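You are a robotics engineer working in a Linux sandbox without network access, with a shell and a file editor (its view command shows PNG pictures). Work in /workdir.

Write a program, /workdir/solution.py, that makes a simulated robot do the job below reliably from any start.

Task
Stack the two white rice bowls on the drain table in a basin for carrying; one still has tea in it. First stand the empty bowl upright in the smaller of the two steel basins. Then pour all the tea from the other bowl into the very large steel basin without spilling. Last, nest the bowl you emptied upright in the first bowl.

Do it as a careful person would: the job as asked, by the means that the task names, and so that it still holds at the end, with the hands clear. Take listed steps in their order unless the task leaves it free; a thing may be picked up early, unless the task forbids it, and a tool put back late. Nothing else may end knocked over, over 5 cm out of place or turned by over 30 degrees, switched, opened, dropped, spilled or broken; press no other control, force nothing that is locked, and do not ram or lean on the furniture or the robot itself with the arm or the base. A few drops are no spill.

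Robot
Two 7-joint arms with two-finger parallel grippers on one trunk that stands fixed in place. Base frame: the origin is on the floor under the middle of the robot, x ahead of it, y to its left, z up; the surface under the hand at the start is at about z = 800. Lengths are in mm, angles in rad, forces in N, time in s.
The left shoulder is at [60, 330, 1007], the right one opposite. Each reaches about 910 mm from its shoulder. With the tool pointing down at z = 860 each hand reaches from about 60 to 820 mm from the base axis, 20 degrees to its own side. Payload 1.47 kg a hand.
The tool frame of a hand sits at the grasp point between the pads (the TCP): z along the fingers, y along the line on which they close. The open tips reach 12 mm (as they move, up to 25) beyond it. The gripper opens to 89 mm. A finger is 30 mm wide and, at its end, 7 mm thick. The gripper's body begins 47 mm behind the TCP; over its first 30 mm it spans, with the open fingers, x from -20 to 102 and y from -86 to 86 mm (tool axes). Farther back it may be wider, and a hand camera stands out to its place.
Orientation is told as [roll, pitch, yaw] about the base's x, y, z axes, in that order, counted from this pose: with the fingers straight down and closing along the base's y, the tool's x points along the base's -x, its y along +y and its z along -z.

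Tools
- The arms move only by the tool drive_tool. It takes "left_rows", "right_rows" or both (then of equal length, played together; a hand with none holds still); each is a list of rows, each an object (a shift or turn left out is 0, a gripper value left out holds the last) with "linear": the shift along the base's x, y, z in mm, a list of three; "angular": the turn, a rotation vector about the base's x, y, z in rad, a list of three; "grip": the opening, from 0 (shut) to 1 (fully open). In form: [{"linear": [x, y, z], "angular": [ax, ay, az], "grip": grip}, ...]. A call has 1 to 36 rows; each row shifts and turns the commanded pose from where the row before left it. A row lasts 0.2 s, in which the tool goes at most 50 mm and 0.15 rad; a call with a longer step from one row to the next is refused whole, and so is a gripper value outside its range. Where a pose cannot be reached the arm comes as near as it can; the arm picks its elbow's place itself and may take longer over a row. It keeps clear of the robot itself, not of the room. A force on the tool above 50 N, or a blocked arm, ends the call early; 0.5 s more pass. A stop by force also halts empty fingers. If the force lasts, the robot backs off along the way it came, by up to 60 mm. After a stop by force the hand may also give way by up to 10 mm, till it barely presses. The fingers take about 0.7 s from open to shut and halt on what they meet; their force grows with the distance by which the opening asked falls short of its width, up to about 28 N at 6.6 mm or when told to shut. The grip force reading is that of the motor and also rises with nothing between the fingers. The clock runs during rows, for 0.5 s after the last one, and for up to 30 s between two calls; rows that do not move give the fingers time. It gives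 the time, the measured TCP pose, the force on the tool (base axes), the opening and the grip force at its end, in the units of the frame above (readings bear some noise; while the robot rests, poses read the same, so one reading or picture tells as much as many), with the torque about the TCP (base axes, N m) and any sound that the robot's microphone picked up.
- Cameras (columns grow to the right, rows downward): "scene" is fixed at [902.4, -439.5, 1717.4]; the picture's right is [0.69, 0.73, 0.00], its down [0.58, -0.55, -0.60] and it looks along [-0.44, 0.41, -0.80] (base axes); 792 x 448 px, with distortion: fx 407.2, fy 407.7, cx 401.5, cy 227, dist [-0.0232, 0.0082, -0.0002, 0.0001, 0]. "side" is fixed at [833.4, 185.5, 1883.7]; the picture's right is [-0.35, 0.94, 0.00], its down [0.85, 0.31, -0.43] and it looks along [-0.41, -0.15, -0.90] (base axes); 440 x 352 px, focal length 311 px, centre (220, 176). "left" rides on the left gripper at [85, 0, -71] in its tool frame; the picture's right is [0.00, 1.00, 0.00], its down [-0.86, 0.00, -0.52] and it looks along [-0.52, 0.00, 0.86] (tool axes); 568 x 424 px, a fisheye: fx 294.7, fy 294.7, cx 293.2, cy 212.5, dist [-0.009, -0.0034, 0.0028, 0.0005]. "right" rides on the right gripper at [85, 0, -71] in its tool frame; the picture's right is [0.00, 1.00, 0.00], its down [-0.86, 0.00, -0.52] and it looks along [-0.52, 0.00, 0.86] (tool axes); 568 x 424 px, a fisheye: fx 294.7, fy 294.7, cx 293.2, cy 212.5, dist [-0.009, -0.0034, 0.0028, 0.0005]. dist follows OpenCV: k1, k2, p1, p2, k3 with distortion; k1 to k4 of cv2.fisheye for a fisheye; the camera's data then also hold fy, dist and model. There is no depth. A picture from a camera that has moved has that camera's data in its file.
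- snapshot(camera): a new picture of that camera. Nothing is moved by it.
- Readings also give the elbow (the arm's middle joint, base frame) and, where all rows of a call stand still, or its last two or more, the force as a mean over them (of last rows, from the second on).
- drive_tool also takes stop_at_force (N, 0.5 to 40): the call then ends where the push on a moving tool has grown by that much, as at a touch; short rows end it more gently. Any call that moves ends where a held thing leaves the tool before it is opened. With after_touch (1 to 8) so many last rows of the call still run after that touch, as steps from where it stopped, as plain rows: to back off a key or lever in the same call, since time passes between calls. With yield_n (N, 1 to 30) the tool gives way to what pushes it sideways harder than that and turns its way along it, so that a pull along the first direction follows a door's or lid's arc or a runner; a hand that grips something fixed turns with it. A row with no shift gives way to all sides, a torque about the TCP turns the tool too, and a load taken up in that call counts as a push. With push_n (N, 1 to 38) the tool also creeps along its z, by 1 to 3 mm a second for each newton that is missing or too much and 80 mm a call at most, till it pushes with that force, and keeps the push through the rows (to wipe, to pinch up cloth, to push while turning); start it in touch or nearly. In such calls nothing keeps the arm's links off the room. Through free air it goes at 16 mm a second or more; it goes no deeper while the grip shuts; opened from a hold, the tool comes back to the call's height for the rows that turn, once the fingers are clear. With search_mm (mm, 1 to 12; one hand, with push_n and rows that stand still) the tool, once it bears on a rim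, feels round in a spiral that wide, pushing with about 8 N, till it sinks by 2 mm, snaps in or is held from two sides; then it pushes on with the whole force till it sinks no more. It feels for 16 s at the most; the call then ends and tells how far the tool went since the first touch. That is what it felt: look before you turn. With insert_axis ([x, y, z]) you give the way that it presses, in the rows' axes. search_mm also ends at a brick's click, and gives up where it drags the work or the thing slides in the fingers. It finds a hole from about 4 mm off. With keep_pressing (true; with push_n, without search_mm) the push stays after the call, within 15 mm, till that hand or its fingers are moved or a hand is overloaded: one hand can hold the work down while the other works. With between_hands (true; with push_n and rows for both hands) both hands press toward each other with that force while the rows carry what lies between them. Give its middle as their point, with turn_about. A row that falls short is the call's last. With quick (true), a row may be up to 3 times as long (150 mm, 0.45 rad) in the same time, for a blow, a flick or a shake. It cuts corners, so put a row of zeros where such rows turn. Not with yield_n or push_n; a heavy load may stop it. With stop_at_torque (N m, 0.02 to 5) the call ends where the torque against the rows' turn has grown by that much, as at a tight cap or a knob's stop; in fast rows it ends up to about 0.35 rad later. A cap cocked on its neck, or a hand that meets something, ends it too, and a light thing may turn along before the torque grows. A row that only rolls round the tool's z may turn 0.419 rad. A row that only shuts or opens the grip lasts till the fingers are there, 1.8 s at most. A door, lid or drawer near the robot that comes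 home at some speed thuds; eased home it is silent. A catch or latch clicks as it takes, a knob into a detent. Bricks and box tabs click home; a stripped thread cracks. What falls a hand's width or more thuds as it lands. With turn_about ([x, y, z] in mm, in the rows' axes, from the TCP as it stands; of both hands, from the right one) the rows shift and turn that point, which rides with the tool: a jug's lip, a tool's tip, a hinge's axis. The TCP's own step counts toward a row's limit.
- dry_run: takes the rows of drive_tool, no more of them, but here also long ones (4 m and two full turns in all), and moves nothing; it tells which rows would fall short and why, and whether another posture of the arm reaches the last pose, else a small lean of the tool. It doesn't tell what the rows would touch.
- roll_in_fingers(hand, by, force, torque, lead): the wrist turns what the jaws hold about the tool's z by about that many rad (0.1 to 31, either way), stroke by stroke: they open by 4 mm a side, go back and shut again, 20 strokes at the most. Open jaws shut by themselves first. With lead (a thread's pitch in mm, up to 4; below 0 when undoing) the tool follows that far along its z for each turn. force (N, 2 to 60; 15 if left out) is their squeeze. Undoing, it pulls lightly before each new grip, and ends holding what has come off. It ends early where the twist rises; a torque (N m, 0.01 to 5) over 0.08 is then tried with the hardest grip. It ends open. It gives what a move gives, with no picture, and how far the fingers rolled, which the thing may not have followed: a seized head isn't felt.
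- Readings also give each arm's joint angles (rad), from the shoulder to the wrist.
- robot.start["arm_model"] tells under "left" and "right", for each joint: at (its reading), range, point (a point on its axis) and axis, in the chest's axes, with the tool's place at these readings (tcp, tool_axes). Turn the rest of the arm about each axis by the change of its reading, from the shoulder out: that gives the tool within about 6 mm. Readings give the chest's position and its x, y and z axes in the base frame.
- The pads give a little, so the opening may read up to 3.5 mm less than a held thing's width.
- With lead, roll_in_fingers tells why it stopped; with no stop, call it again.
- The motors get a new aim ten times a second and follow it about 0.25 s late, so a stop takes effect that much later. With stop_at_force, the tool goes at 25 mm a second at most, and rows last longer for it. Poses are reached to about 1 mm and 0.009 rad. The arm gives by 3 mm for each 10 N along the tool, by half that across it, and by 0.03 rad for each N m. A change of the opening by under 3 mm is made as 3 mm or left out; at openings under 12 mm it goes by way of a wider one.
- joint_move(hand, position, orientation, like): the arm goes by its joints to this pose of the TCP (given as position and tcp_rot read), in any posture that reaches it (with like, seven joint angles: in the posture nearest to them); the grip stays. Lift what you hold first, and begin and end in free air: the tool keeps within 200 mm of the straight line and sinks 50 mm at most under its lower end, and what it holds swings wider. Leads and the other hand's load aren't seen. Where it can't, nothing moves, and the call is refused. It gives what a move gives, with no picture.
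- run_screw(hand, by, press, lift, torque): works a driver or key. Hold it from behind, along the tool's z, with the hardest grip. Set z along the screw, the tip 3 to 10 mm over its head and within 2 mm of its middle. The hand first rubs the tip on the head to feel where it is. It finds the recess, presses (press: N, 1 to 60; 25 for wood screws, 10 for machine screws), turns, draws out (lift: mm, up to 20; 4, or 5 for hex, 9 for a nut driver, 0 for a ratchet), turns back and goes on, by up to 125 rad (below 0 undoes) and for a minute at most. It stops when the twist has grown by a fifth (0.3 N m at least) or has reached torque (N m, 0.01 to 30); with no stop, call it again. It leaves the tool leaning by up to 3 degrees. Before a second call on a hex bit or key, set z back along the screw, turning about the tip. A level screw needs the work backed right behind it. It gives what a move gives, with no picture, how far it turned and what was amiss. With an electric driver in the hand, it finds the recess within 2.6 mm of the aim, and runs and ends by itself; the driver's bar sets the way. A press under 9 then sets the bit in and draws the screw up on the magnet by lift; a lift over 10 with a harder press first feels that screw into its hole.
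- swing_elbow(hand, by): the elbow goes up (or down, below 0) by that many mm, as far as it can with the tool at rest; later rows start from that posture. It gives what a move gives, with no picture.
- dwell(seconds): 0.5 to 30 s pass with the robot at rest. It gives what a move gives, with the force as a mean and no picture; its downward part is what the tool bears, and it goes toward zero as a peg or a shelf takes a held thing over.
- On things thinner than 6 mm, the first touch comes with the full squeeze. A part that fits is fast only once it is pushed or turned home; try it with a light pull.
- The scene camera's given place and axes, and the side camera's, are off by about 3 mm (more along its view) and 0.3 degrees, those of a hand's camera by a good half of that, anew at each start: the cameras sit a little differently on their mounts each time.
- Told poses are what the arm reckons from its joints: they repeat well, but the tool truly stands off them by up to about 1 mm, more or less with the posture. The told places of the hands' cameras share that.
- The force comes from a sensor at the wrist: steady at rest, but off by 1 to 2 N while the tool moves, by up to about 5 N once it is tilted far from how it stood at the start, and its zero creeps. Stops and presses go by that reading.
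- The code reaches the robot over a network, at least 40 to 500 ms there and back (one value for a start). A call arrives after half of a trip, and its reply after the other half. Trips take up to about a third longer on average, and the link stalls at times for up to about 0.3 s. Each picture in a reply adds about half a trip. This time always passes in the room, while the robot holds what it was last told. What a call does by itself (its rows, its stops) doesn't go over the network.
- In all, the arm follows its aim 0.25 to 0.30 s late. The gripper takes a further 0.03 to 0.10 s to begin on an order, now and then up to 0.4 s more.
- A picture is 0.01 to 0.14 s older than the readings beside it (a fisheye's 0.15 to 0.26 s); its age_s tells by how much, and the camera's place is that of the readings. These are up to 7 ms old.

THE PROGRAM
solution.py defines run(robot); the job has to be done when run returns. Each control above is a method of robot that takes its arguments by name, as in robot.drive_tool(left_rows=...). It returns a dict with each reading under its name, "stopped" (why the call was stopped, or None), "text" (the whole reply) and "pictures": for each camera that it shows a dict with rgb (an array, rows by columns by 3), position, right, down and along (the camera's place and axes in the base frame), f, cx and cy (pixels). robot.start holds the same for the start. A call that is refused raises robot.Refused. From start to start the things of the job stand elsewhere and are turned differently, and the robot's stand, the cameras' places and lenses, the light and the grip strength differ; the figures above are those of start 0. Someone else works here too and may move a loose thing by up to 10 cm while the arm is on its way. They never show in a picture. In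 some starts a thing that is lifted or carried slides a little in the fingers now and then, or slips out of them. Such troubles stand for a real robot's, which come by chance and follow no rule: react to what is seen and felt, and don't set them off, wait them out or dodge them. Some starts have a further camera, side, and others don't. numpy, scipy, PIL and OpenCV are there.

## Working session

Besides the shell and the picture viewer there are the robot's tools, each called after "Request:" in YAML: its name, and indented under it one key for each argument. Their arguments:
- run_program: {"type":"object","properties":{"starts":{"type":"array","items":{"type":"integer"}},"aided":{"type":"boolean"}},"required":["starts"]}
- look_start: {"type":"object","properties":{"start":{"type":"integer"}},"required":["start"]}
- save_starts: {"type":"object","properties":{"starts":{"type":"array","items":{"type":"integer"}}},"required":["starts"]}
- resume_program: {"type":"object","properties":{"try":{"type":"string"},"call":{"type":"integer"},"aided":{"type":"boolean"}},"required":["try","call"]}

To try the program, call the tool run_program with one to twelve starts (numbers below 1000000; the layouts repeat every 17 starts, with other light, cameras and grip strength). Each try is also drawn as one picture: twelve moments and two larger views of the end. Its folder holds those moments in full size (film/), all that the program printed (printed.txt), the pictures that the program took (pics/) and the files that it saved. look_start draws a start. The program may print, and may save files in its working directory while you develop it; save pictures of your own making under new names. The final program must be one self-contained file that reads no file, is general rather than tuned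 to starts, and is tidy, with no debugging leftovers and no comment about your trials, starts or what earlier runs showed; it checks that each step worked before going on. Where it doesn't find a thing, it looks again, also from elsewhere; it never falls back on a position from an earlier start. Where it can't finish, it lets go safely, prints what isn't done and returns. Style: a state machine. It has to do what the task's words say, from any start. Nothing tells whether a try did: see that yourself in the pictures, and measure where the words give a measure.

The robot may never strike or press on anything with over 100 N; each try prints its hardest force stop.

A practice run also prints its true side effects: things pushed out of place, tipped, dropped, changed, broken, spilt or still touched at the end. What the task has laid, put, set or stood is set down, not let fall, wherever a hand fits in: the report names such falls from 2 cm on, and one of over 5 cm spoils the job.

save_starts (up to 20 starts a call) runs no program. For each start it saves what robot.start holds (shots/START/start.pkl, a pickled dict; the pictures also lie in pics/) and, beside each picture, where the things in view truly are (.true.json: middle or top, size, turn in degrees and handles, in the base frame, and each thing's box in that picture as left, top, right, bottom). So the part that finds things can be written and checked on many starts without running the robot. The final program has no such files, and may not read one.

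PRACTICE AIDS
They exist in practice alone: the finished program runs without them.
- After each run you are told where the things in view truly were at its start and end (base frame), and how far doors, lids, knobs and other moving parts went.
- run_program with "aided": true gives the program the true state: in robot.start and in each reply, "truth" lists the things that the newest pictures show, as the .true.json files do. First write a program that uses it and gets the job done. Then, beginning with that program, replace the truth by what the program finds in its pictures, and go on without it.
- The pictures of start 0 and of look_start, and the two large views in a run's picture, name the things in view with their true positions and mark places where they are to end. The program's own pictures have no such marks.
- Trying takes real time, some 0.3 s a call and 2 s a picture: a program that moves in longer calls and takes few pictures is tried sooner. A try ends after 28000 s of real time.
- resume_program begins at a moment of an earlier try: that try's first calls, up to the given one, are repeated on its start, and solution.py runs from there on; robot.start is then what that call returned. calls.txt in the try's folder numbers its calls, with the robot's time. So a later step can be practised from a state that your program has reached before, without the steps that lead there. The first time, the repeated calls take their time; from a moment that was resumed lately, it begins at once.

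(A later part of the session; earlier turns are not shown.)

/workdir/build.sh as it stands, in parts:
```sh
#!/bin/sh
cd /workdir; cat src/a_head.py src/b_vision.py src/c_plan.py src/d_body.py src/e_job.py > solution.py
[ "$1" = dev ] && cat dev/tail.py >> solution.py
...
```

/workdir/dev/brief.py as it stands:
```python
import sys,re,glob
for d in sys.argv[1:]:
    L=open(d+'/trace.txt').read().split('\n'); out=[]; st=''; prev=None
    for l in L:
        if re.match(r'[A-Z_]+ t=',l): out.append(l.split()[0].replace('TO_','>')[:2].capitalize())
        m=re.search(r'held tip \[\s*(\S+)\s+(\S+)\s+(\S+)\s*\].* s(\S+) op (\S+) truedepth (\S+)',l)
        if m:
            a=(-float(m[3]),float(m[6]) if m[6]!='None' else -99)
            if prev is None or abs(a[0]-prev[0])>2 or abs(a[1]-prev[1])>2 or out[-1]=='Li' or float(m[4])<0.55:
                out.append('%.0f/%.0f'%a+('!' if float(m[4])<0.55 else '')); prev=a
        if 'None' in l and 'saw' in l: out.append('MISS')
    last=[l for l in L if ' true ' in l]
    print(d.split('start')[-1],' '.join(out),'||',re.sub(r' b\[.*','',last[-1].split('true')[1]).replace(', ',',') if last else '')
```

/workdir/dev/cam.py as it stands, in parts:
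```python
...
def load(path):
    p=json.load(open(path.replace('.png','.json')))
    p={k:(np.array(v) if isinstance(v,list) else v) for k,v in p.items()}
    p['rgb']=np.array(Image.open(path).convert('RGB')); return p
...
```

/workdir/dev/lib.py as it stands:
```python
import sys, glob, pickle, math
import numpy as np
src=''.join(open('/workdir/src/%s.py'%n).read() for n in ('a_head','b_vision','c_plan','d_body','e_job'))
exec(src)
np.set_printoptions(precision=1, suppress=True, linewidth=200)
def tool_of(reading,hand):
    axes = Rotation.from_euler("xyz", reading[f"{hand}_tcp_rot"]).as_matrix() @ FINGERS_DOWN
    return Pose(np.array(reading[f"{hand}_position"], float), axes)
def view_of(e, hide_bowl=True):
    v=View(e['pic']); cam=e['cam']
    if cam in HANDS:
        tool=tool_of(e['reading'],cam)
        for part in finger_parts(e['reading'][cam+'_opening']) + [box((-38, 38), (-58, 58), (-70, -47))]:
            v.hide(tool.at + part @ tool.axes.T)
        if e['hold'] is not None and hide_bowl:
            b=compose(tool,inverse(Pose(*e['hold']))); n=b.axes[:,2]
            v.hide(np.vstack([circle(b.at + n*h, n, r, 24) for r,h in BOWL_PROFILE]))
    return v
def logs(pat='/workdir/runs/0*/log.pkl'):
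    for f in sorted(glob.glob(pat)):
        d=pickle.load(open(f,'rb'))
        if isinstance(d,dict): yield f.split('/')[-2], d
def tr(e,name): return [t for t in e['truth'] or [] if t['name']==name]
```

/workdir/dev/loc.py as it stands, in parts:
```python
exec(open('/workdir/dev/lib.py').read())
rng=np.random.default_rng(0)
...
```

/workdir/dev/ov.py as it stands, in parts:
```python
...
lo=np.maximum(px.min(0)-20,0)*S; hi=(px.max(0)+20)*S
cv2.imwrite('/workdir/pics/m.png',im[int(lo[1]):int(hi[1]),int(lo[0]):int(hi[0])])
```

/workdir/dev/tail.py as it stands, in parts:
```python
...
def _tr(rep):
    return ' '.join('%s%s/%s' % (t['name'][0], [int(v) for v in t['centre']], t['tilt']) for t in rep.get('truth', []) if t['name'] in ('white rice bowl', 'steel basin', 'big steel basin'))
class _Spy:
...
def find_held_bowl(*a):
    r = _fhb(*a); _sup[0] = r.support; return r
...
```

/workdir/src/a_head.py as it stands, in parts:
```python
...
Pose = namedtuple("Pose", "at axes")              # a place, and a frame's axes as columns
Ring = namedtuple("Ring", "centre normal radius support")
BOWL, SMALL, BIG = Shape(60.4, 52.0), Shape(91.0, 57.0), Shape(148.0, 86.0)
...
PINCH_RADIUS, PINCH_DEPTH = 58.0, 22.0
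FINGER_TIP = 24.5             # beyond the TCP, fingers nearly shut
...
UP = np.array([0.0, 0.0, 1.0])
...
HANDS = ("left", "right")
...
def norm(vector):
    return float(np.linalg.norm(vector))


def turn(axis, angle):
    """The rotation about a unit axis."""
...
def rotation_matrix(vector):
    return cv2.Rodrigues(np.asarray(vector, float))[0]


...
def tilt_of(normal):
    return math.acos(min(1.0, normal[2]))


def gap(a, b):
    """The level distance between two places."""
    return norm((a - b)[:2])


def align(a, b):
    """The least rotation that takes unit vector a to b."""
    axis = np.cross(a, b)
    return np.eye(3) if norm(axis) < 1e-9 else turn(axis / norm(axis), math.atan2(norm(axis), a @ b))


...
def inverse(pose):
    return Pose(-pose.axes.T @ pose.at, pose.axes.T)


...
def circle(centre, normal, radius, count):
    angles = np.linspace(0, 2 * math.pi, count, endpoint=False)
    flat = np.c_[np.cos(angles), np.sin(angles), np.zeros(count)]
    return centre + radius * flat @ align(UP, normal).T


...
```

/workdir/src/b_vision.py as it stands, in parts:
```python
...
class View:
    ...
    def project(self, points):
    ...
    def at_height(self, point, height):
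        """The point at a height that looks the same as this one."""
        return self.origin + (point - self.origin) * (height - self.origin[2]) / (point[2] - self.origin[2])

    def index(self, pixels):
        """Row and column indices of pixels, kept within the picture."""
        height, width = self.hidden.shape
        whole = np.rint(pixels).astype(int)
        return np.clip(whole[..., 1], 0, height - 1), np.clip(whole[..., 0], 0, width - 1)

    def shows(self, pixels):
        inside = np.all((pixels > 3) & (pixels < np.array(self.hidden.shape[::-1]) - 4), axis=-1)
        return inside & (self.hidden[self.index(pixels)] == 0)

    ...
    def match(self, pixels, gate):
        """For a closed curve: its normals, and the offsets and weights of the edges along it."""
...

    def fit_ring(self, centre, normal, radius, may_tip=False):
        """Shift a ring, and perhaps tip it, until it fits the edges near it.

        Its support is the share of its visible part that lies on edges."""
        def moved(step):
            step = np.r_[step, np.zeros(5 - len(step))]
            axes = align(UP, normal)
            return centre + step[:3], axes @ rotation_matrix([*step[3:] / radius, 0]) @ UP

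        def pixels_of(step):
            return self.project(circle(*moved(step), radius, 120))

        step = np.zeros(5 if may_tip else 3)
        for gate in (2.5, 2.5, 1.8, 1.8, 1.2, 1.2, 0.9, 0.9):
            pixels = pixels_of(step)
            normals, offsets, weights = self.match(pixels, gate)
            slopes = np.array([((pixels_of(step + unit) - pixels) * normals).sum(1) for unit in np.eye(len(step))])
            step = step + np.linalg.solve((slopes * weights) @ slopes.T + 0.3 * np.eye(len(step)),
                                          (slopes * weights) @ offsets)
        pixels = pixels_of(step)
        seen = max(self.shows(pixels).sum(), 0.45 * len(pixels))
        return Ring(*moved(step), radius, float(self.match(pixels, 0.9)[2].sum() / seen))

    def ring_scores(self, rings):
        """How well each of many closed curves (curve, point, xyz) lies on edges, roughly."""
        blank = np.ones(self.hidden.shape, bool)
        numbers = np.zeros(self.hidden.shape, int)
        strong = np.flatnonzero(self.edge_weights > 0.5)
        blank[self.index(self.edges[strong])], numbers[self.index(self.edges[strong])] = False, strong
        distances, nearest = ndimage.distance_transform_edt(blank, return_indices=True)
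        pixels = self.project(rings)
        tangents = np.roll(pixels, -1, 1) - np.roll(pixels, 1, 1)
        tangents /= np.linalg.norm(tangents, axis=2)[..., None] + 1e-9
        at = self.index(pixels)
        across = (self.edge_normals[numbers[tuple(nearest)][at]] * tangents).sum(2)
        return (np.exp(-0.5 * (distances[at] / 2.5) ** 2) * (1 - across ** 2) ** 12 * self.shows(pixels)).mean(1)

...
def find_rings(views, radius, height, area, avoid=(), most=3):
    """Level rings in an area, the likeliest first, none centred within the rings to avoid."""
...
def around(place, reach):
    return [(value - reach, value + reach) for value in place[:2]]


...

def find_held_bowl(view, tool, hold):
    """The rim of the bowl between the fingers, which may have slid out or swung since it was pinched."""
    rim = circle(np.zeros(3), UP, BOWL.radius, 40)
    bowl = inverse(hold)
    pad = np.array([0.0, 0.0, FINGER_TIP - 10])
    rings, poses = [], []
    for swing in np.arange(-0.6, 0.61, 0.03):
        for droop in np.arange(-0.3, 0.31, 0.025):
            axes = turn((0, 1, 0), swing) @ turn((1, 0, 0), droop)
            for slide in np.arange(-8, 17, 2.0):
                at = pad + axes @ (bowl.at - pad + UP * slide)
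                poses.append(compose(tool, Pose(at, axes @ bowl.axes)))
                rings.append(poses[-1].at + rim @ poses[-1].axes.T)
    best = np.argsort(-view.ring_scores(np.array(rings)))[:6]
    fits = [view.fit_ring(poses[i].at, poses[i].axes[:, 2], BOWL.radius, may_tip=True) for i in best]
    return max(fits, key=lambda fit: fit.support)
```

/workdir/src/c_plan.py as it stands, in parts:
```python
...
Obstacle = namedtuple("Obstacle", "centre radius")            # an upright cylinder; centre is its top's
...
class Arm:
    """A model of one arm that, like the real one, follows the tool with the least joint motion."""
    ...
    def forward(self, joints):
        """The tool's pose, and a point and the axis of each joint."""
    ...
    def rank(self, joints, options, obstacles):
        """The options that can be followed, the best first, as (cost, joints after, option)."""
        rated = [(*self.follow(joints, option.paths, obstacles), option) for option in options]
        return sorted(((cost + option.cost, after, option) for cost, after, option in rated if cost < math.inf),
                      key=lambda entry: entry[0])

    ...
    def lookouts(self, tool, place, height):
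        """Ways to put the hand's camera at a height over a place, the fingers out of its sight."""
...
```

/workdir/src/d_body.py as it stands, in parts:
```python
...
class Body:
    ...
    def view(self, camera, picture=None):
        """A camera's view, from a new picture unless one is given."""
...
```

```bash
cd /workdir && python3 dev/brief.py $(ls -d runs/007_* | sort -V) | cut -c1-330; sed -n '/^TO_BIG/,$p' runs/007_start9/trace.txt | grep -v "saw\|advance" | sed 's/w\[475, 259, 831\]\/0 s\[471, 256, 829\]\/0//' | cut -c1-190 | head -70
```

```text
5 Su Ap Gr Li 19/20 >s 17/20! Se In Ap Gr Li 19/20 >b Po 17/20 20/20 >s Se In ||  w[492,209,831]/0 s[492,212,829]/0 w[489,204,846]/10
7 Su Ap Gr Li 19/22 >s 15/19 Se In Ap Gr Li 15/20 >b 13/16 Po 10/13 >s 1/6 Se In ||  w[505,149,831]/0 s[500,147,829]/0 w[506,149,841]/0
9 Su Ap Gr Li 17/17 >s Se In Ap Gr Li 10/11 Pu Ap Gr Li 9/10 Pu Ap Gr Li 17/17 >b 12/12 Po 16/14 5/5 Re MISS MISS MISS MISS Re MISS MISS MISS MISS Re MISS MISS MISS MISS Re MISS MISS MISS MISS Re MISS MISS MISS MISS Re MISS MISS MISS MISS Re MISS MISS MISS MISS Re MISS MISS MISS MISS Gi ||  w[475,259,831]/0 s[471,256,829]/0 w[44
10 Su Ap Gr Ap Gr Li 20/20 >s 20/20! Se 19/20! In Ap Gr Li 20/20 >b Po 19/18! 15/16 >s 16/16! Se 16/16! In ||  w[439,156,831]/0 s[433,152,829]/0 w[439,156,840]/0
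11 Su Ap Gr Ap Gr Li 23/22 >s Se In Ap Gr Li 20/20 >b Po >s Se In ||  w[331,404,831]/0 s[328,399,829]/0 w[327,401,845]/9
12 Su Ap Gr Li 17/19 >s Se 19/19 In Ap Gr Li 21/21 >b 18/19 Po >s Se In Re Re Re Re Re Re Re Re Gi ||  w[381,396,831]/0 s[378,391,829]/0 w[381,396,887]/0
13 Su Ap Gr Li 22/20 >s 15/15 Se 8/8 In Ap Gr Li 22/20 >b Po 19/19 >s Se In ||  w[388,137,831]/0 s[385,142,829]/0 w[385,135,844]/6
14 Su Ap Gr Li 28/22 >s 16/17 Se In Ap Gr Li 24/23 >b Po 24/22! 21/20! 21/20! 15/16 >s 7/9 Se 7/9! In ||  w[370,375,831]/0 s[367,371,829]/0 w[370,374,842]/2
15 Su Ap Gr Li 22/22 >s Se In Ap Gr Li 22/21 >b 20/21 Po 24/22! 20/20 >s Se In ||  w[379,234,831]/0 s[373,227,829]/0 w[379,234,840]/0
16 Su Ap Gr Li 21/22 >s 15/18 Se 13/18! In Ap Gr Li 20/20 >b 17/17 Po 18/19! 17/18! 17/19! >s 9/10 Se 10/11! In ||  w[411,330,831]/0 s[407,332,829]/0 w[411,329,842]/2
TO_BIG t=164 #66 right
      #69 true  w[439, -258, 933]/1 b[440, -240, 843]/0
    held tip [ 53.1   0.  -11.9] swing 0.7 wall 21.8 mid [ 440.2 -257.7  932.5] tilt 0.4 s0.70 op 4.9 truedepth 12.4
POUR t=173 #69 right
      #71 true  w[440, -262, 875]/1 b[440, -240, 843]/0
    held tip [ 51.4  -0.1 -13.2] swing 0.1 wall 22.3 mid [ 441.6 -263.6  875.1] tilt 0.9 s0.73 op 4.9 truedepth 13.2
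      #74 true  w[438, -284, 896]/29 b[440, -240, 843]/0
    held tip [ 52.6  -0.  -13.5] swing -0.3 wall 22.8 mid [ 437.8 -283.9  896.6] tilt 30.1 s0.58 op 4.9 truedepth 13.0
      #77 true  w[441, -290, 917]/59 b[440, -240, 843]/0
    held tip [ 51.3  -0.1 -15.8] swing -0.2 wall 23.3 mid [ 441.9 -289.3  919.7] tilt 60.6 s0.65 op 4.9 truedepth 13.8
      #80 true  w[440, -285, 923]/96 b[440, -240, 843]/0
    held tip [57. -0. -5.] swing -0.2 wall 19.9 mid [ 440.  -284.8  922.3] tilt 96.4 s0.60 op 4.5 truedepth 4.8
      #82 drive_tool right 211.3 [440.4, -282.3, 996.7] F [-0.1, 0.2, 0.1] op 0.0 ['heard: thud', 'stopped in row 14 (right hand): the held thing left the tool; the commanded pose is now the
POUR: the tea bowl slipped out of the fingers
RECOVER t=211 #82 right
      #86 true  w[441, -307, 835]/11 b[440, -243, 843]/0
RECOVER: the tea bowl is not to be seen
RECOVER t=234 #103 right
RECOVER: the tea bowl is not to be seen
RECOVER t=254 #123 right
RECOVER: the tea bowl is not to be seen
RECOVER t=274 #143 right
RECOVER: the tea bowl is not to be seen
RECOVER t=294 #163 right
RECOVER: the tea bowl is not to be seen
RECOVER t=314 #183 right
RECOVER: the tea bowl is not to be seen
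RECOVER t=333 #203 right
RECOVER: the tea bowl is not to be seen
RECOVER t=353 #223 right
RECOVER: the tea bowl is not to be seen
GIVE_UP t=374 #243 right
Not done: pour the tea into the big basin; nest the emptied bowl in the first.
```

View /workdir/runs/007_start9/film.png

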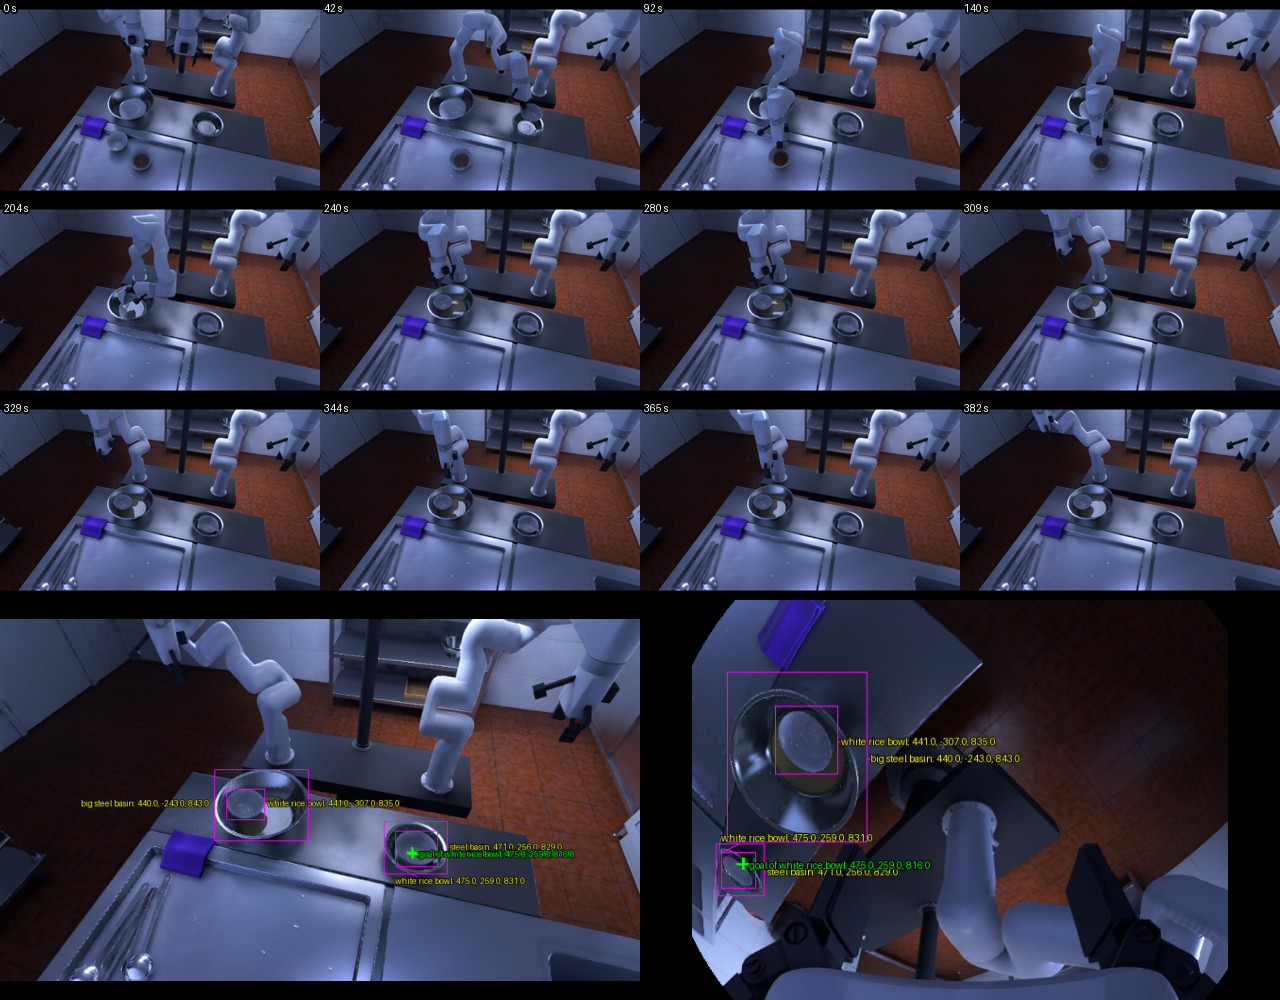

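```bash
cd /workdir && grep -n "GRASP\|drive_tool\|advance\|LIFT\|held" runs/007_start9/trace.txt | head -34 | cut -c1-125 | grep -v "LIFT\|GRASP" | head -24; for s in 5 11 13; do tail -5 runs/007_start$s/trace.txt | grep "saw tea"; grep drive_tool runs/007_start$s/trace.txt | tail -1 | cut -c1-90; done
cat > dev/tealevel.py <<'EOF'
exec(open('/workdir/dev/lib.py').read())
for run,d in logs('/workdir/runs/00[67]*/log.pkl'):
    es=[e for e in d['log'] if e['cam'] in HANDS and e['steps']==1 and e['hold'] is None]
    tot=0; n=0
    rs=np.arange(30,55,1.0); hs=np.arange(-42,-10,1.0)
    for e in es:
        T=[t for t in tr(e,'white rice bowl') if t['centre'][2]<800]
        if not T or gap(np.array(e['pic']['position']),np.array(T[0]['centre']))>200: continue
        v=view_of(e); f=v.fit_ring(np.r_[T[0]['centre'][:2],820.],UP,60.4)
        img=v.rgb.astype(float)+3; red=np.log(img[...,0]/img[...,2])-np.log(img.sum(2))
        unit=circle(np.zeros(3),UP,1,60)
        def val(dr):
            px=v.project(np.array([[f.centre+UP*h+unit*(r+dr) for r in rs] for h in hs])); return red[v.index(px)]
        tot=tot+np.clip(val(-1.5)-val(1.5),-.3,.3).mean(2); n+=1
    if n:
        i,j=np.unravel_index(tot.argmax(),tot.shape); print(run[4:],'r',rs[j],'h',hs[i],end='; ')
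EOF
python3 dev/tealevel.py
```

```text
8:      #9 drive_tool right 26.2 [682.4, -291.9, 822.3] F [0.1, 0.3, 0.4] op 30.4 []
11:    held tip [ 50.8   0.2 -17.4] swing 1.2 wall 20.7 mid [ 692.6 -258.9  935.5] tilt 1.5 s0.61 op 5.6 truedepth 16.9
14:    held tip [ 50.6   0.1 -19.1] swing 0.1 wall 21.6 mid [469.8 255.2 937.8] tilt 1.6 s0.73 op 5.6 truedepth 18.3
18:    held tip [ 50.2   0.2 -18. ] swing 1.0 wall 20.7 mid [477.  256.1 875. ] tilt 1.1 s0.70 op 5.6 truedepth 17.9
20:      #19 drive_tool right 51.2 [441.0, 209.2, 861.2] F [0.0, 0.5, 0.2] op 5.6 ["stopped in row 16 (right hand): the force
29:      #31 drive_tool right 78.7 [709.8, -87.5, 822.8] F [0.0, 0.3, 0.1] op 29.7 []
32:    held tip [ 54.4   0.1 -10.4] swing 0.5 wall 22.8 mid [744.4 -74.  924.4] tilt 2.0 s0.88 op 4.9 truedepth 10.9
36:    held tip [ 53.9   0.2 -10.2] swing 0.5 wall 22.8 mid [764. -67. 938.] tilt 0.3 s0.89 op 4.9 truedepth 10.2
37:      #39 drive_tool right 96.2 [704.5, -89.1, 832.1] F [-0.3, -0.3, -1.4] op 4.9 ["stopped in row 15 (right hand): the fo
43:      #47 drive_tool right 117.2 [707.9, -89.4, 821.9] F [-0.1, 0.3, 0.2] op 30.1 []
46:    held tip [53.8  0.  -9.3] swing 0.5 wall 22.1 mid [743.2 -77.1 925.5] tilt 1.3 s0.86 op 4.9 truedepth 9.8
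50:    held tip [53.5 -0.  -8.4] swing 0.4 wall 22.2 mid [763.  -69.6 936.3] tilt 0.1 s0.88 op 4.9 truedepth 9.1
51:      #55 drive_tool right 134.9 [704.7, -91.0, 835.1] F [-0.1, 0.1, -1.1] op 4.9 ["stopped in row 14 (right hand): the fo
57:      #63 drive_tool right 157.9 [708.7, -89.4, 822.4] F [-0.2, 0.1, 0.1] op 30.1 []
60:    held tip [ 51.6   0.1 -16.9] swing 0.8 wall 21.5 mid [741.8 -78.  933.6] tilt 1.0 s0.88 op 5.2 truedepth 17.3
63:    held tip [ 53.1   0.  -11.9] swing 0.7 wall 21.8 mid [ 440.2 -257.7  932.5] tilt 0.4 s0.70 op 4.9 truedepth 12.4
67:    held tip [ 51.4  -0.1 -13.2] swing 0.1 wall 22.3 mid [ 441.6 -263.6  875.1] tilt 0.9 s0.73 op 4.9 truedepth 13.2
70:    held tip [ 52.6  -0.  -13.5] swing -0.3 wall 22.8 mid [ 437.8 -283.9  896.6] tilt 30.1 s0.58 op 4.9 truedepth 13.0
72:    held tip [ 51.3  -0.1 -15.8] swing -0.2 wall 23.3 mid [ 441.9 -289.3  919.7] tilt 60.6 s0.65 op 4.9 truedepth 13.8
74:    held tip [57. -0. -5.] swing -0.2 wall 19.9 mid [ 440.  -284.8  922.3] tilt 96.4 s0.60 op 4.5 truedepth 4.8
75:      #82 drive_tool right 211.3 [440.4, -282.3, 996.7] F [-0.1, 0.2, 0.1] op 0.0 ['heard: thud', 'stopped in row 14 (righ
    saw tea bowl 1 [492.1 203.3 871.3] tilt 6.5 s0.69
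      #58 drive_tool right 129.3 [457.0, 167.4, 883.3] F [0.6, 0.0, -1.3] op 5.9 ["stopped
    saw tea bowl 1 [326.1 403.1 867. ] tilt 0.0 s0.71
      #67 drive_tool left 158.3 [322.7, 346.0, 882.7] F [0.0, 0.2, 0.7] op 5.5 ["stopped i
    saw tea bowl 1 [385.1 136.5 867. ] tilt 0.0 s0.64
      #57 drive_tool left 129.6 [329.4, 120.1, 883.1] F [-0.7, 0.1, -1.1] op 5.1 ["stopped
start1 r 42.0 h -29.0; start2 r 43.0 h -27.0; start3 r 45.0 h -30.0; start4 r 43.0 h -30.0; start5 r 42.0 h -29.0; start6 r 44.0 h -29.0; start7 r 42.0 h -31.0; start8 r 42.0 h -27.0; start10 r 42.0 h -29.0; start11 r 42.0 h -26.0; start12 r 44.0 h -29.0; start13 r 43.0 h -28.0; start14 r 43.0 h -25.0; start15 r 41.0 h -28.0; start16 r 43.0 h -28.0; start5 r 41.0 h -29.0; start7 r 42.0 h -31.0; start9 r 43.0 h -32.0; 
```

```bash
cd /workdir && cat > dev/held.py <<'EOF'
exec(open('/workdir/dev/lib.py').read())
ims=[]; allr=[]
for run,d in logs(*sys.argv[1:2]):
    line=[]
    for e in d['log']:
        if e['cam'] not in HANDS or e['hold'] is None: continue
        tool=tool_of(e['reading'],e['cam']); hold=Pose(*e['hold']); v=view_of(e,False)
        T=tr(e,'white rice bowl')
        g=find_held_bowl(v,tool,hold)
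        if not T: continue
        mid=g.centre-25.5*g.normal; t=min(T,key=lambda t:norm(t['centre']-mid))
        err=v.axes@(mid-t['centre']); line.append((e['n'],g,err,v,math.degrees(tilt_of(g.normal))-t['tilt']))
    if not line: continue
    med=np.median([l[2] for l in line],0)
    for n,g,err,v,dt in line:
        allr.append((g.support,norm(err-med),abs(dt)))
        if g.support<0.52 or norm(err-med)>4:
            print(run[4:],n,'s%.2f'%g.support,err-med,'dt %.1f'%dt,end=' | ')
            im=np.clip(v.rgb[...,::-1]*1.3,0,255).astype(np.uint8).copy()
            px=v.project(circle(g.centre,g.normal,g.radius,60)); w=v.match(px,.9)[2]
            for p,ww,s in zip(px,w,v.shows(px)):
                if s: cv2.circle(im,(int(p[0]+.5),int(p[1]+.5)),1,(0,255,0) if ww>.4 else (0,0,255),-1)
            c=px.mean(0).astype(int); x=max(0,min(c[0]-140,568-280)); ims.append(cv2.putText(im[100:380,x:x+280].copy(),run[9:]+' %d'%n,(3,14),0,.5,(0,255,255)))
a=np.array(allr); print('\n',len(a),'support pct',np.percentile(a[:,0],[0,2,10,50]).round(2).tolist(),'err pct',np.percentile(a[:,1],[50,90,98,100]),'tilt',np.percentile(a[:,2],[50,90,98,100]))
ims=(ims+[np.zeros((280,280,3),np.uint8)]*8)[:8]
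cv2.imwrite('/workdir/pics/m.png',np.vstack([np.hstack(ims[:4]),np.hstack(ims[4:])]))
EOF
python3 dev/held.py '/workdir/runs/007*/log.pkl'
```

```text
start10 21 s0.47 [-0.   0.7  0.1] dt -0.1 | start10 59 s0.42 [-0.7  0.8  0.5] dt 1.8 | start10 61 s0.41 [0.  0.3 0.5] dt -0.4 | start14 12 s0.77 [ 5.2  3.5 -8.5] dt 2.5 | start14 48 s0.49 [-1.7 -1.   2. ] dt -0.9 | start15 41 s0.51 [ 0.2  0.7 -0.9] dt 1.7 | start16 15 s0.65 [-2.8 -0.4  3.4] dt 1.4 | start16 17 s0.53 [-4.3 -1.7  5.5] dt -0.4 | start16 42 s0.43 [-0.8  0.5  0.8] dt 0.9 | start16 44 s0.50 [-0.1  0.1  0.2] dt -0.1 | start16 46 s0.45 [-0.2 -1.   0.6] dt -0.4 | start16 55 s0.51 [ 0.1 -0.4 -0.2] dt -0.8 | 
 121 support pct [0.41, 0.43, 0.53, 0.69] err pct [ 1.2  2.7  4.2 10.6] tilt [0.5 0.9 1.6 2.5]
```

View /workdir/pics/m.png

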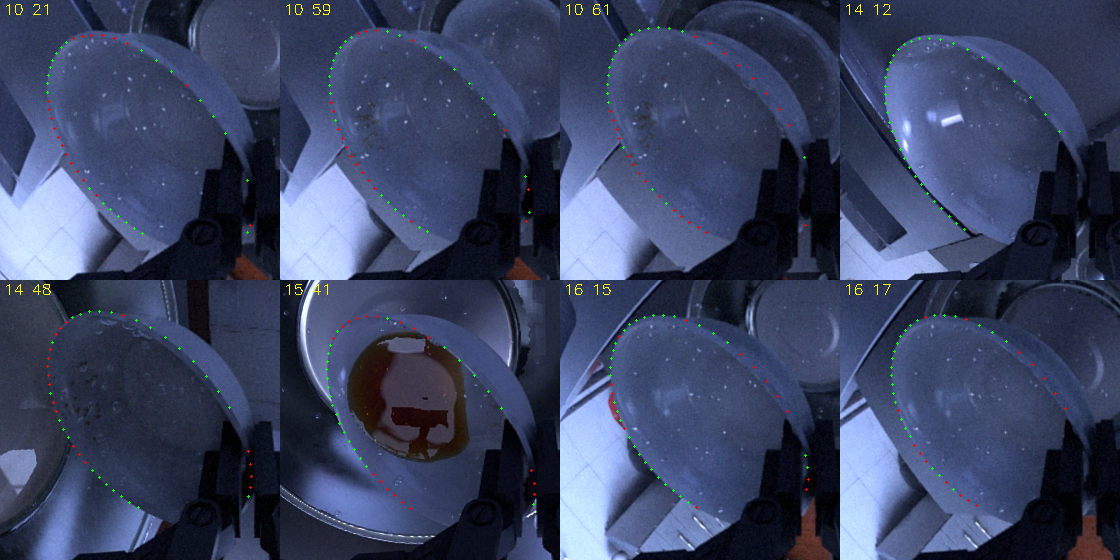

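```bash
cd /workdir && cat > dev/sub.py <<'EOF'
def sub(f,*pairs):
    s=open('/workdir/'+f).read()
    for a,b in pairs:
        assert s.count(a)==1,(f,a,s.count(a))
        s=s.replace(a,b)
    open('/workdir/'+f,'w').write(s)
def between(f,a,b,new):
    s=open('/workdir/'+f).read(); i=s.index(a); j=s.index(b,i) if b else len(s)
    open('/workdir/'+f,'w').write(s[:i]+new+s[j:])
EOF
python3 - <<'EOF'
exec(open('dev/sub.py').read())
between('src/b_vision.py','    def fit_ring(','    def ring_scores','''    def fit_ring(self, centre, normal, radius, may_tip=False, misfit=lambda centre, normal: 0.0):
        """Shift a ring, and perhaps tip it, until it fits the edges near it and its misfit is small.

        Its support is the share of its visible part that lies on edges."""
        def moved(step):
            step = np.r_[step, np.zeros(5 - len(step))]
            axes = align(UP, normal)
            return centre + step[:3], axes @ rotation_matrix([*step[3:] / radius, 0]) @ UP

        def pixels_of(step):
            return self.project(circle(*moved(step), radius, 120))

        def measures(step, normals):
            return np.r_[(pixels_of(step) * normals).sum(1), misfit(*moved(step))]

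        step = np.zeros(5 if may_tip else 3)
        for gate in (2.5, 2.5, 1.8, 1.8, 1.2, 1.2, 0.9, 0.9):
            normals, offsets, weights = self.match(pixels_of(step), gate)
            now = measures(step, normals)
            slopes = np.array([measures(step + unit, normals) - now for unit in np.eye(len(step))])
            weighted = slopes * np.r_[weights, 1]
            step = step + np.linalg.solve(weighted @ slopes.T + 0.3 * np.eye(len(step)),
                                          weighted @ np.r_[offsets, -now[-1]])
        pixels = pixels_of(step)
        seen = max(self.shows(pixels).sum(), 0.45 * len(pixels))
        return Ring(*moved(step), radius, float(self.match(pixels, 0.9)[2].sum() / seen))

''')
between('src/b_vision.py','def find_held_bowl',None,'''def best_rim(view, centres, normals, **options):
    """The bowl's rim that fits best, from many guesses at its centre and normal."""
    across = np.cross(normals, [0.6, 0.8, 0.0])
    across /= np.linalg.norm(across, axis=1)[:, None]
    rims = centres[:, None] + circle(np.zeros(3), UP, BOWL.radius, 36)[:, :2] @ np.stack([across, np.cross(normals, across)], 1)
    best = np.argsort(-view.ring_scores(rims))[:8]
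    return max((view.fit_ring(centres[i], normals[i], BOWL.radius, True, **options) for i in best),
               key=lambda fit: fit.support)


def find_leaning_bowl(view, centre):
    """The rim of a bowl that stands near a place and may lean."""
    leans = np.arange(-0.35, 0.36, 0.07)
    normals = box(leans, leans, (1,))
    normals /= np.linalg.norm(normals, axis=1)[:, None]
    shifts = np.arange(-8, 9, 2.0)
    centres = np.array([view.at_height(centre + shift, centre[2] + rise)
                        for shift in box(shifts, shifts, (0,)) for rise in (-6, 0, 6, 12)])
    return best_rim(view, np.repeat(centres, len(normals), 0), np.tile(normals, (len(centres), 1)))


def find_held_bowl(view, tool, hold):
    """The rim of the bowl between the fingers, which may have slid out or swung since it was pinched."""
    def off_the_pads(centre, normal):
        across = tool.axes[:, 1]
        return 2 * (abs((centre - tool.at) @ across) / norm(np.cross(across, normal)) - PINCH_RADIUS)

    bowl = inverse(hold)
    pad = np.array([0.0, 0.0, FINGER_TIP - 10])
    centres, normals = [], []
    for swing, droop, slide in box(np.arange(-0.6, 0.61, 0.03), np.arange(-0.3, 0.31, 0.025), np.arange(-8, 21, 2)):
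        axes = turn((0, 1, 0), swing) @ turn((1, 0, 0), droop)
        centres.append(pad + axes @ (bowl.at - pad + UP * slide))
        normals.append(axes @ bowl.axes[:, 2])
    return best_rim(view, tool.at + centres @ tool.axes.T, normals @ tool.axes.T, misfit=off_the_pads)
''')
EOF
time python3 dev/held.py '/workdir/runs/007*/log.pkl'
cat > dev/lean.py <<'EOF'
exec(open('/workdir/dev/lib.py').read())
import time
rows=[]
for run,d in logs(*sys.argv[1:2]):
    seen=set()
    for e in d['log']:
        if e['cam'] not in HANDS or e['hold'] is not None: continue
        T=[t for t in tr(e,'white rice bowl') if gap(np.array(t['centre']),np.array(e['pic']['position']))<150]
        if not T: continue
        t=max(T,key=lambda t:t['centre'][2]); c=np.array(t['centre'])
        key=tuple(np.round(e['pic']['position'],-1))
        if key in seen or len(seen)>8: continue
        seen.add(key)
        v=view_of(e); h=820 if c[2]<800 else 856 if c[2]<837 else 867
        rs=[r for r in find_rings([v],BOWL.radius,h,around(c,60))]
        if not rs: print('none',run,e['n']); continue
        t0=time.time(); g=find_leaning_bowl(v,rs[0].centre); dt=time.time()-t0
        tl=math.degrees(tilt_of(g.normal)); err=g.centre-25.5*g.normal-c
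        rows.append((abs(tl-t['tilt']),norm(err),g.support))
        if t['tilt']>0 or tl>3 or g.support<0.6: print(run[4:],e['n'],'z',c[2],'true',t['tilt'],'seen %.1f s%.2f (level s%.2f)'%(tl,g.support,rs[0].support),err)
a=np.array(rows); print(len(a),np.percentile(a,[50,90,100],0).T,dt)
EOF
python3 dev/lean.py '/workdir/runs/00[67]*/log.pkl'
```

```text
start10 21 s0.47 [ 0.   0.8 -0.1] dt -0.0 | start10 23 s0.44 [-0.   0.1 -1.4] dt 0.5 | start10 50 s0.52 [-0.4  0.1 -1.2] dt 0.7 | start10 59 s0.42 [ 0.   1.1 -0.7] dt 2.3 | start10 61 s0.41 [-0.7  0.2  1.2] dt -0.4 | start14 12 s0.76 [ 2.2  3.1 -4.7] dt 1.7 | start15 41 s0.50 [ 0.1  0.9 -0.6] dt 1.4 | start16 17 s0.50 [-0.7 -0.9  1. ] dt -0.2 | start16 42 s0.42 [ 0.   0.8 -0.2] dt 1.0 | start16 44 s0.51 [-0.2  0.1  0.4] dt -0.2 | start16 46 s0.45 [-0.2 -0.9  0.6] dt -0.4 | start16 55 s0.50 [-0.  -0.3  0. ] dt -0.9 | 
 121 support pct [0.41, 0.43, 0.55, 0.68] err pct [1.1 2.  2.9 6. ] tilt [0.5 0.9 1.5 2.3]
start1 6 z 795.0 true 0 seen 10.3 s0.53 (level s0.55) [-5.1  5.   9.8]
start1 63 z 844.0 true 5 seen 5.1 s0.94 (level s0.76) [-0.4  0.7  2. ]
start2 66 z 844.0 true 5 seen 4.5 s0.93 (level s0.74) [-0.7  0.5 -0.4]
start3 61 z 845.0 true 5 seen 5.8 s0.94 (level s0.52) [-4.   1.7  2.2]
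start4 67 z 844.0 true 5 seen 30.2 s0.95 (level s0.74) [-0.5  2.6  2. ]
start5 38 z 831.0 true 0 seen 34.1 s0.95 (level s0.95) [-3.8 -1.3  0.8]
start6 23 z 831.0 true 0 seen 31.6 s0.96 (level s0.96) [-1.1  0.1  4.6]
start6 62 z 843.0 true 2 seen 30.9 s0.97 (level s0.92) [-1.1 -0.5  5.1]
start8 70 z 843.0 true 3 seen 3.2 s0.95 (level s0.85) [-0.4  2.5 -1.2]
start10 30 z 831.0 true 0 seen 31.2 s0.92 (level s0.91) [-0.5  1.5  2.4]
start11 72 z 845.0 true 9 seen 13.1 s0.92 (level s0.54) [-1.2  1.3  1.2]
start13 6 z 795.0 true 0 seen 5.1 s0.80 (level s0.79) [1.1 1.  0.8]
start13 62 z 844.0 true 6 seen 5.7 s0.94 (level s0.65) [2.7 0.3 2.2]
start15 63 z 840.0 true 0 seen 30.6 s0.95 (level s0.95) [-2.8  0.4  2.2]
start7 63 z 841.0 true 0 seen 31.8 s0.96 (level s0.95) [-5.8  1.1 -1. ]
start9 86 z 835.0 true 11 seen 9.3 s0.90 (level s0.67) [ 2.  -0.6  1.3]
start9 91 z 835.0 true 11 seen 11.5 s0.89 (level s0.65) [ 1.3 -0.4  1. ]
start9 96 z 835.0 true 11 seen 9.6 s0.87 (level s0.75) [ 1.7 -1.4  0.4]
start9 101 z 835.0 true 11 seen 26.5 s0.91 (level s0.76) [-5.7  8.3  3.2]
start9 106 z 835.0 true 11 seen 20.4 s0.91 (level s0.72) [1.7 4.9 1.2]
start9 111 z 835.0 true 11 seen 11.0 s0.94 (level s0.74) [-2.2 -1.1  1.5]
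78 [[ 0.4 11.8 34.1]
 [ 3.   4.6 12.2]
 [ 0.9  1.   1. ]] 0.5515279769897461
real	1m6.732s
user	1m4.561s
sys	0m2.575s
```

```bash
cd /workdir && tail -28 runs/007_start12/trace.txt | head -9 | cut -c1-200; tail -4 runs/007_start12/calls.txt | cut -c1-200; python3 - <<'EOF'
exec(open('/workdir/dev/lib.py').read())
d=pickle.load(open('runs/007_start12/log.pkl','rb')); e=d['log'][-1]; print(e['reading']['right_joint angles'],e['reading']['right_elbow'],e['reading']['right_position'])
a=Arm(d['start'],'right'); print(a.low.round(2).tolist(),a.high.round(2).tolist(),a.reach)
j=np.array(e['reading']['right_joint angles']); t,p,_=a.forward(j); print(norm(p[4]-a.shoulder),p, t.at)
EOF
```

```text
      #54 true w[381, 396, 831]/0 s[378, 391, 829]/0 w[378, 392, 938]/1 b[340, -90, 843]/0
    held tip [ 48.5  -0.  -19.4] swing 1.2 wall 21.5 mid [380.1 389.  937.9] tilt 0.6 s0.79 op 5.2 truedepth 19.5
    saw empty bowl 1 [383.4 393.6 856. ] tilt 0.0 s0.93
SET_DOWN t=131 #54 right
      #56 true w[381, 396, 831]/0 s[378, 391, 829]/0 w[381, 396, 887]/0 b[340, -90, 843]/0
    held tip [ 48.6  -0.1 -18.3] swing 1.1 wall 21.7 mid [383.9 393.5 886. ] tilt 0.3 s0.65 op 5.2 truedepth 19.3
    saw empty bowl 1 [384.  393.2 856. ] tilt 0.0 s0.68
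      #58 drive_tool right 138.1 [361.0, 340.4, 882.2] F [-0.3, 1.1, -0.5] op 5.2 ["stopped in row 10 (right hand): the force on the tool changed by as much as was asked; the commanded pose now lies o
INSPECT t=142 #60 right
61 143.9 s drive_tool
62 145.6 s drive_tool
63 146.4 s dry_run
64 153.6 s drive_tool
[1.154, 0.709, -0.005, 1.309, 0.012, 0.745, 1.511] [154.1, -119.1, 1194.9] [359.8, 341.0, 915.9]
[-3.05, -2.02, -3.05, -0.05, -3.05, -1.66, -3.05] [3.05, 2.06, 3.05, 3.16, 3.05, 3.11, 3.05] 648.8046837685106
583.3777960809317 [[  60.1 -330.  1007. ]
 [  60.1 -330.  1007. ]
 [ 137.4 -155.6 1229.3]
 [ 153.8 -119.2 1195.2]
 [ 293.9  193.1 1116.9]
 [ 293.9  193.1 1116.9]
 [ 337.4  290.2 1054.9]] [359.3 341.1 915.7]
```

```bash
cd /workdir && python3 - <<'EOF'
exec(open('/workdir/dev/lib.py').read().replace("exec(src)","src=src.replace('            if worst.min() < 0:\\n','            if worst.min() < 0:\\n                print(worst.argmin(),goal.at,end=\";\")\\n'); exec(src)"))
d=pickle.load(open('runs/007_start12/log.pkl','rb')); e=d['log'][-1]
a=Arm(d['start'],'right'); L=Arm(d['start'],'left')
j=np.array(e['reading']['right_joint angles']); tool=tool_of(e['reading'],'right')
obs=[Obstacle(np.array([340,-90,886.]),149),Obstacle(np.array([378,391,857.]),92),Obstacle(np.array([381,396,856.]),61),Obstacle(a.shoulder,70),Obstacle(L.shoulder+UP*150,110),Obstacle(np.array([0,0,2007.]),50)]
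print(tool.at)
print(len(a.rank(j,list(a.lookouts(tool,np.array([381,396,867.]),190)),obs)))
EOF
sed -n '/^INSPECT t=142/,$p' runs/007_start12/trace.txt | head -5 | cut -c1-250; sed -n 56,64p runs/007_start12/calls.txt
```

```text
[359.8 341.  915.9]
0 [365.1 356.5 951. ];0 [362.4 348.8 933.4];0 [374.2 375.8 952.2];0 [370.6 367.1 943.1];1 [370.  351.2 939.3];1 [367.5 348.6 933.4];1 [360.2 365.3 941. ];1 [360.2 367.4 943.1];0 [373.9 354.9 937.8];0 [373.1 354.1 936.5];1 [349.2 369.8 956.7];0 [353.1 359.1 941.5];0 [373.8 360.8 937.5];0 [371.2 357.1 933.4];2 [340.3 364.7 988.4];1 [354.  348.1 937.7];1 [370.4 367.3 939.3];0 [366.4 357.5 930.5];2 [ 359.1  346.5 1024.7];0 [359.7 342.2 938.6];0 [364.5 372.8 943.9];1 [384.2 343.7 981.2];0 [358.4 373.8 951. ];0 [406.9 363.1 988.4];0 [357.8 368.3 958. ];0 [388.5 370.8 959.4];0
INSPECT t=142 #60 right
INSPECT: the right hand finds no way to go on
RECOVER t=142 #60 right
RECOVER: the right hand finds no way to go on
RECOVER t=144 #61 right
56 134.0 s snapshot
57 135.5 s drive_tool
58 138.1 s drive_tool
59 139.3 s drive_tool
60 142.2 s drive_tool
61 143.9 s drive_tool
62 145.6 s drive_tool
63 146.4 s dry_run
64 153.6 s drive_tool
```

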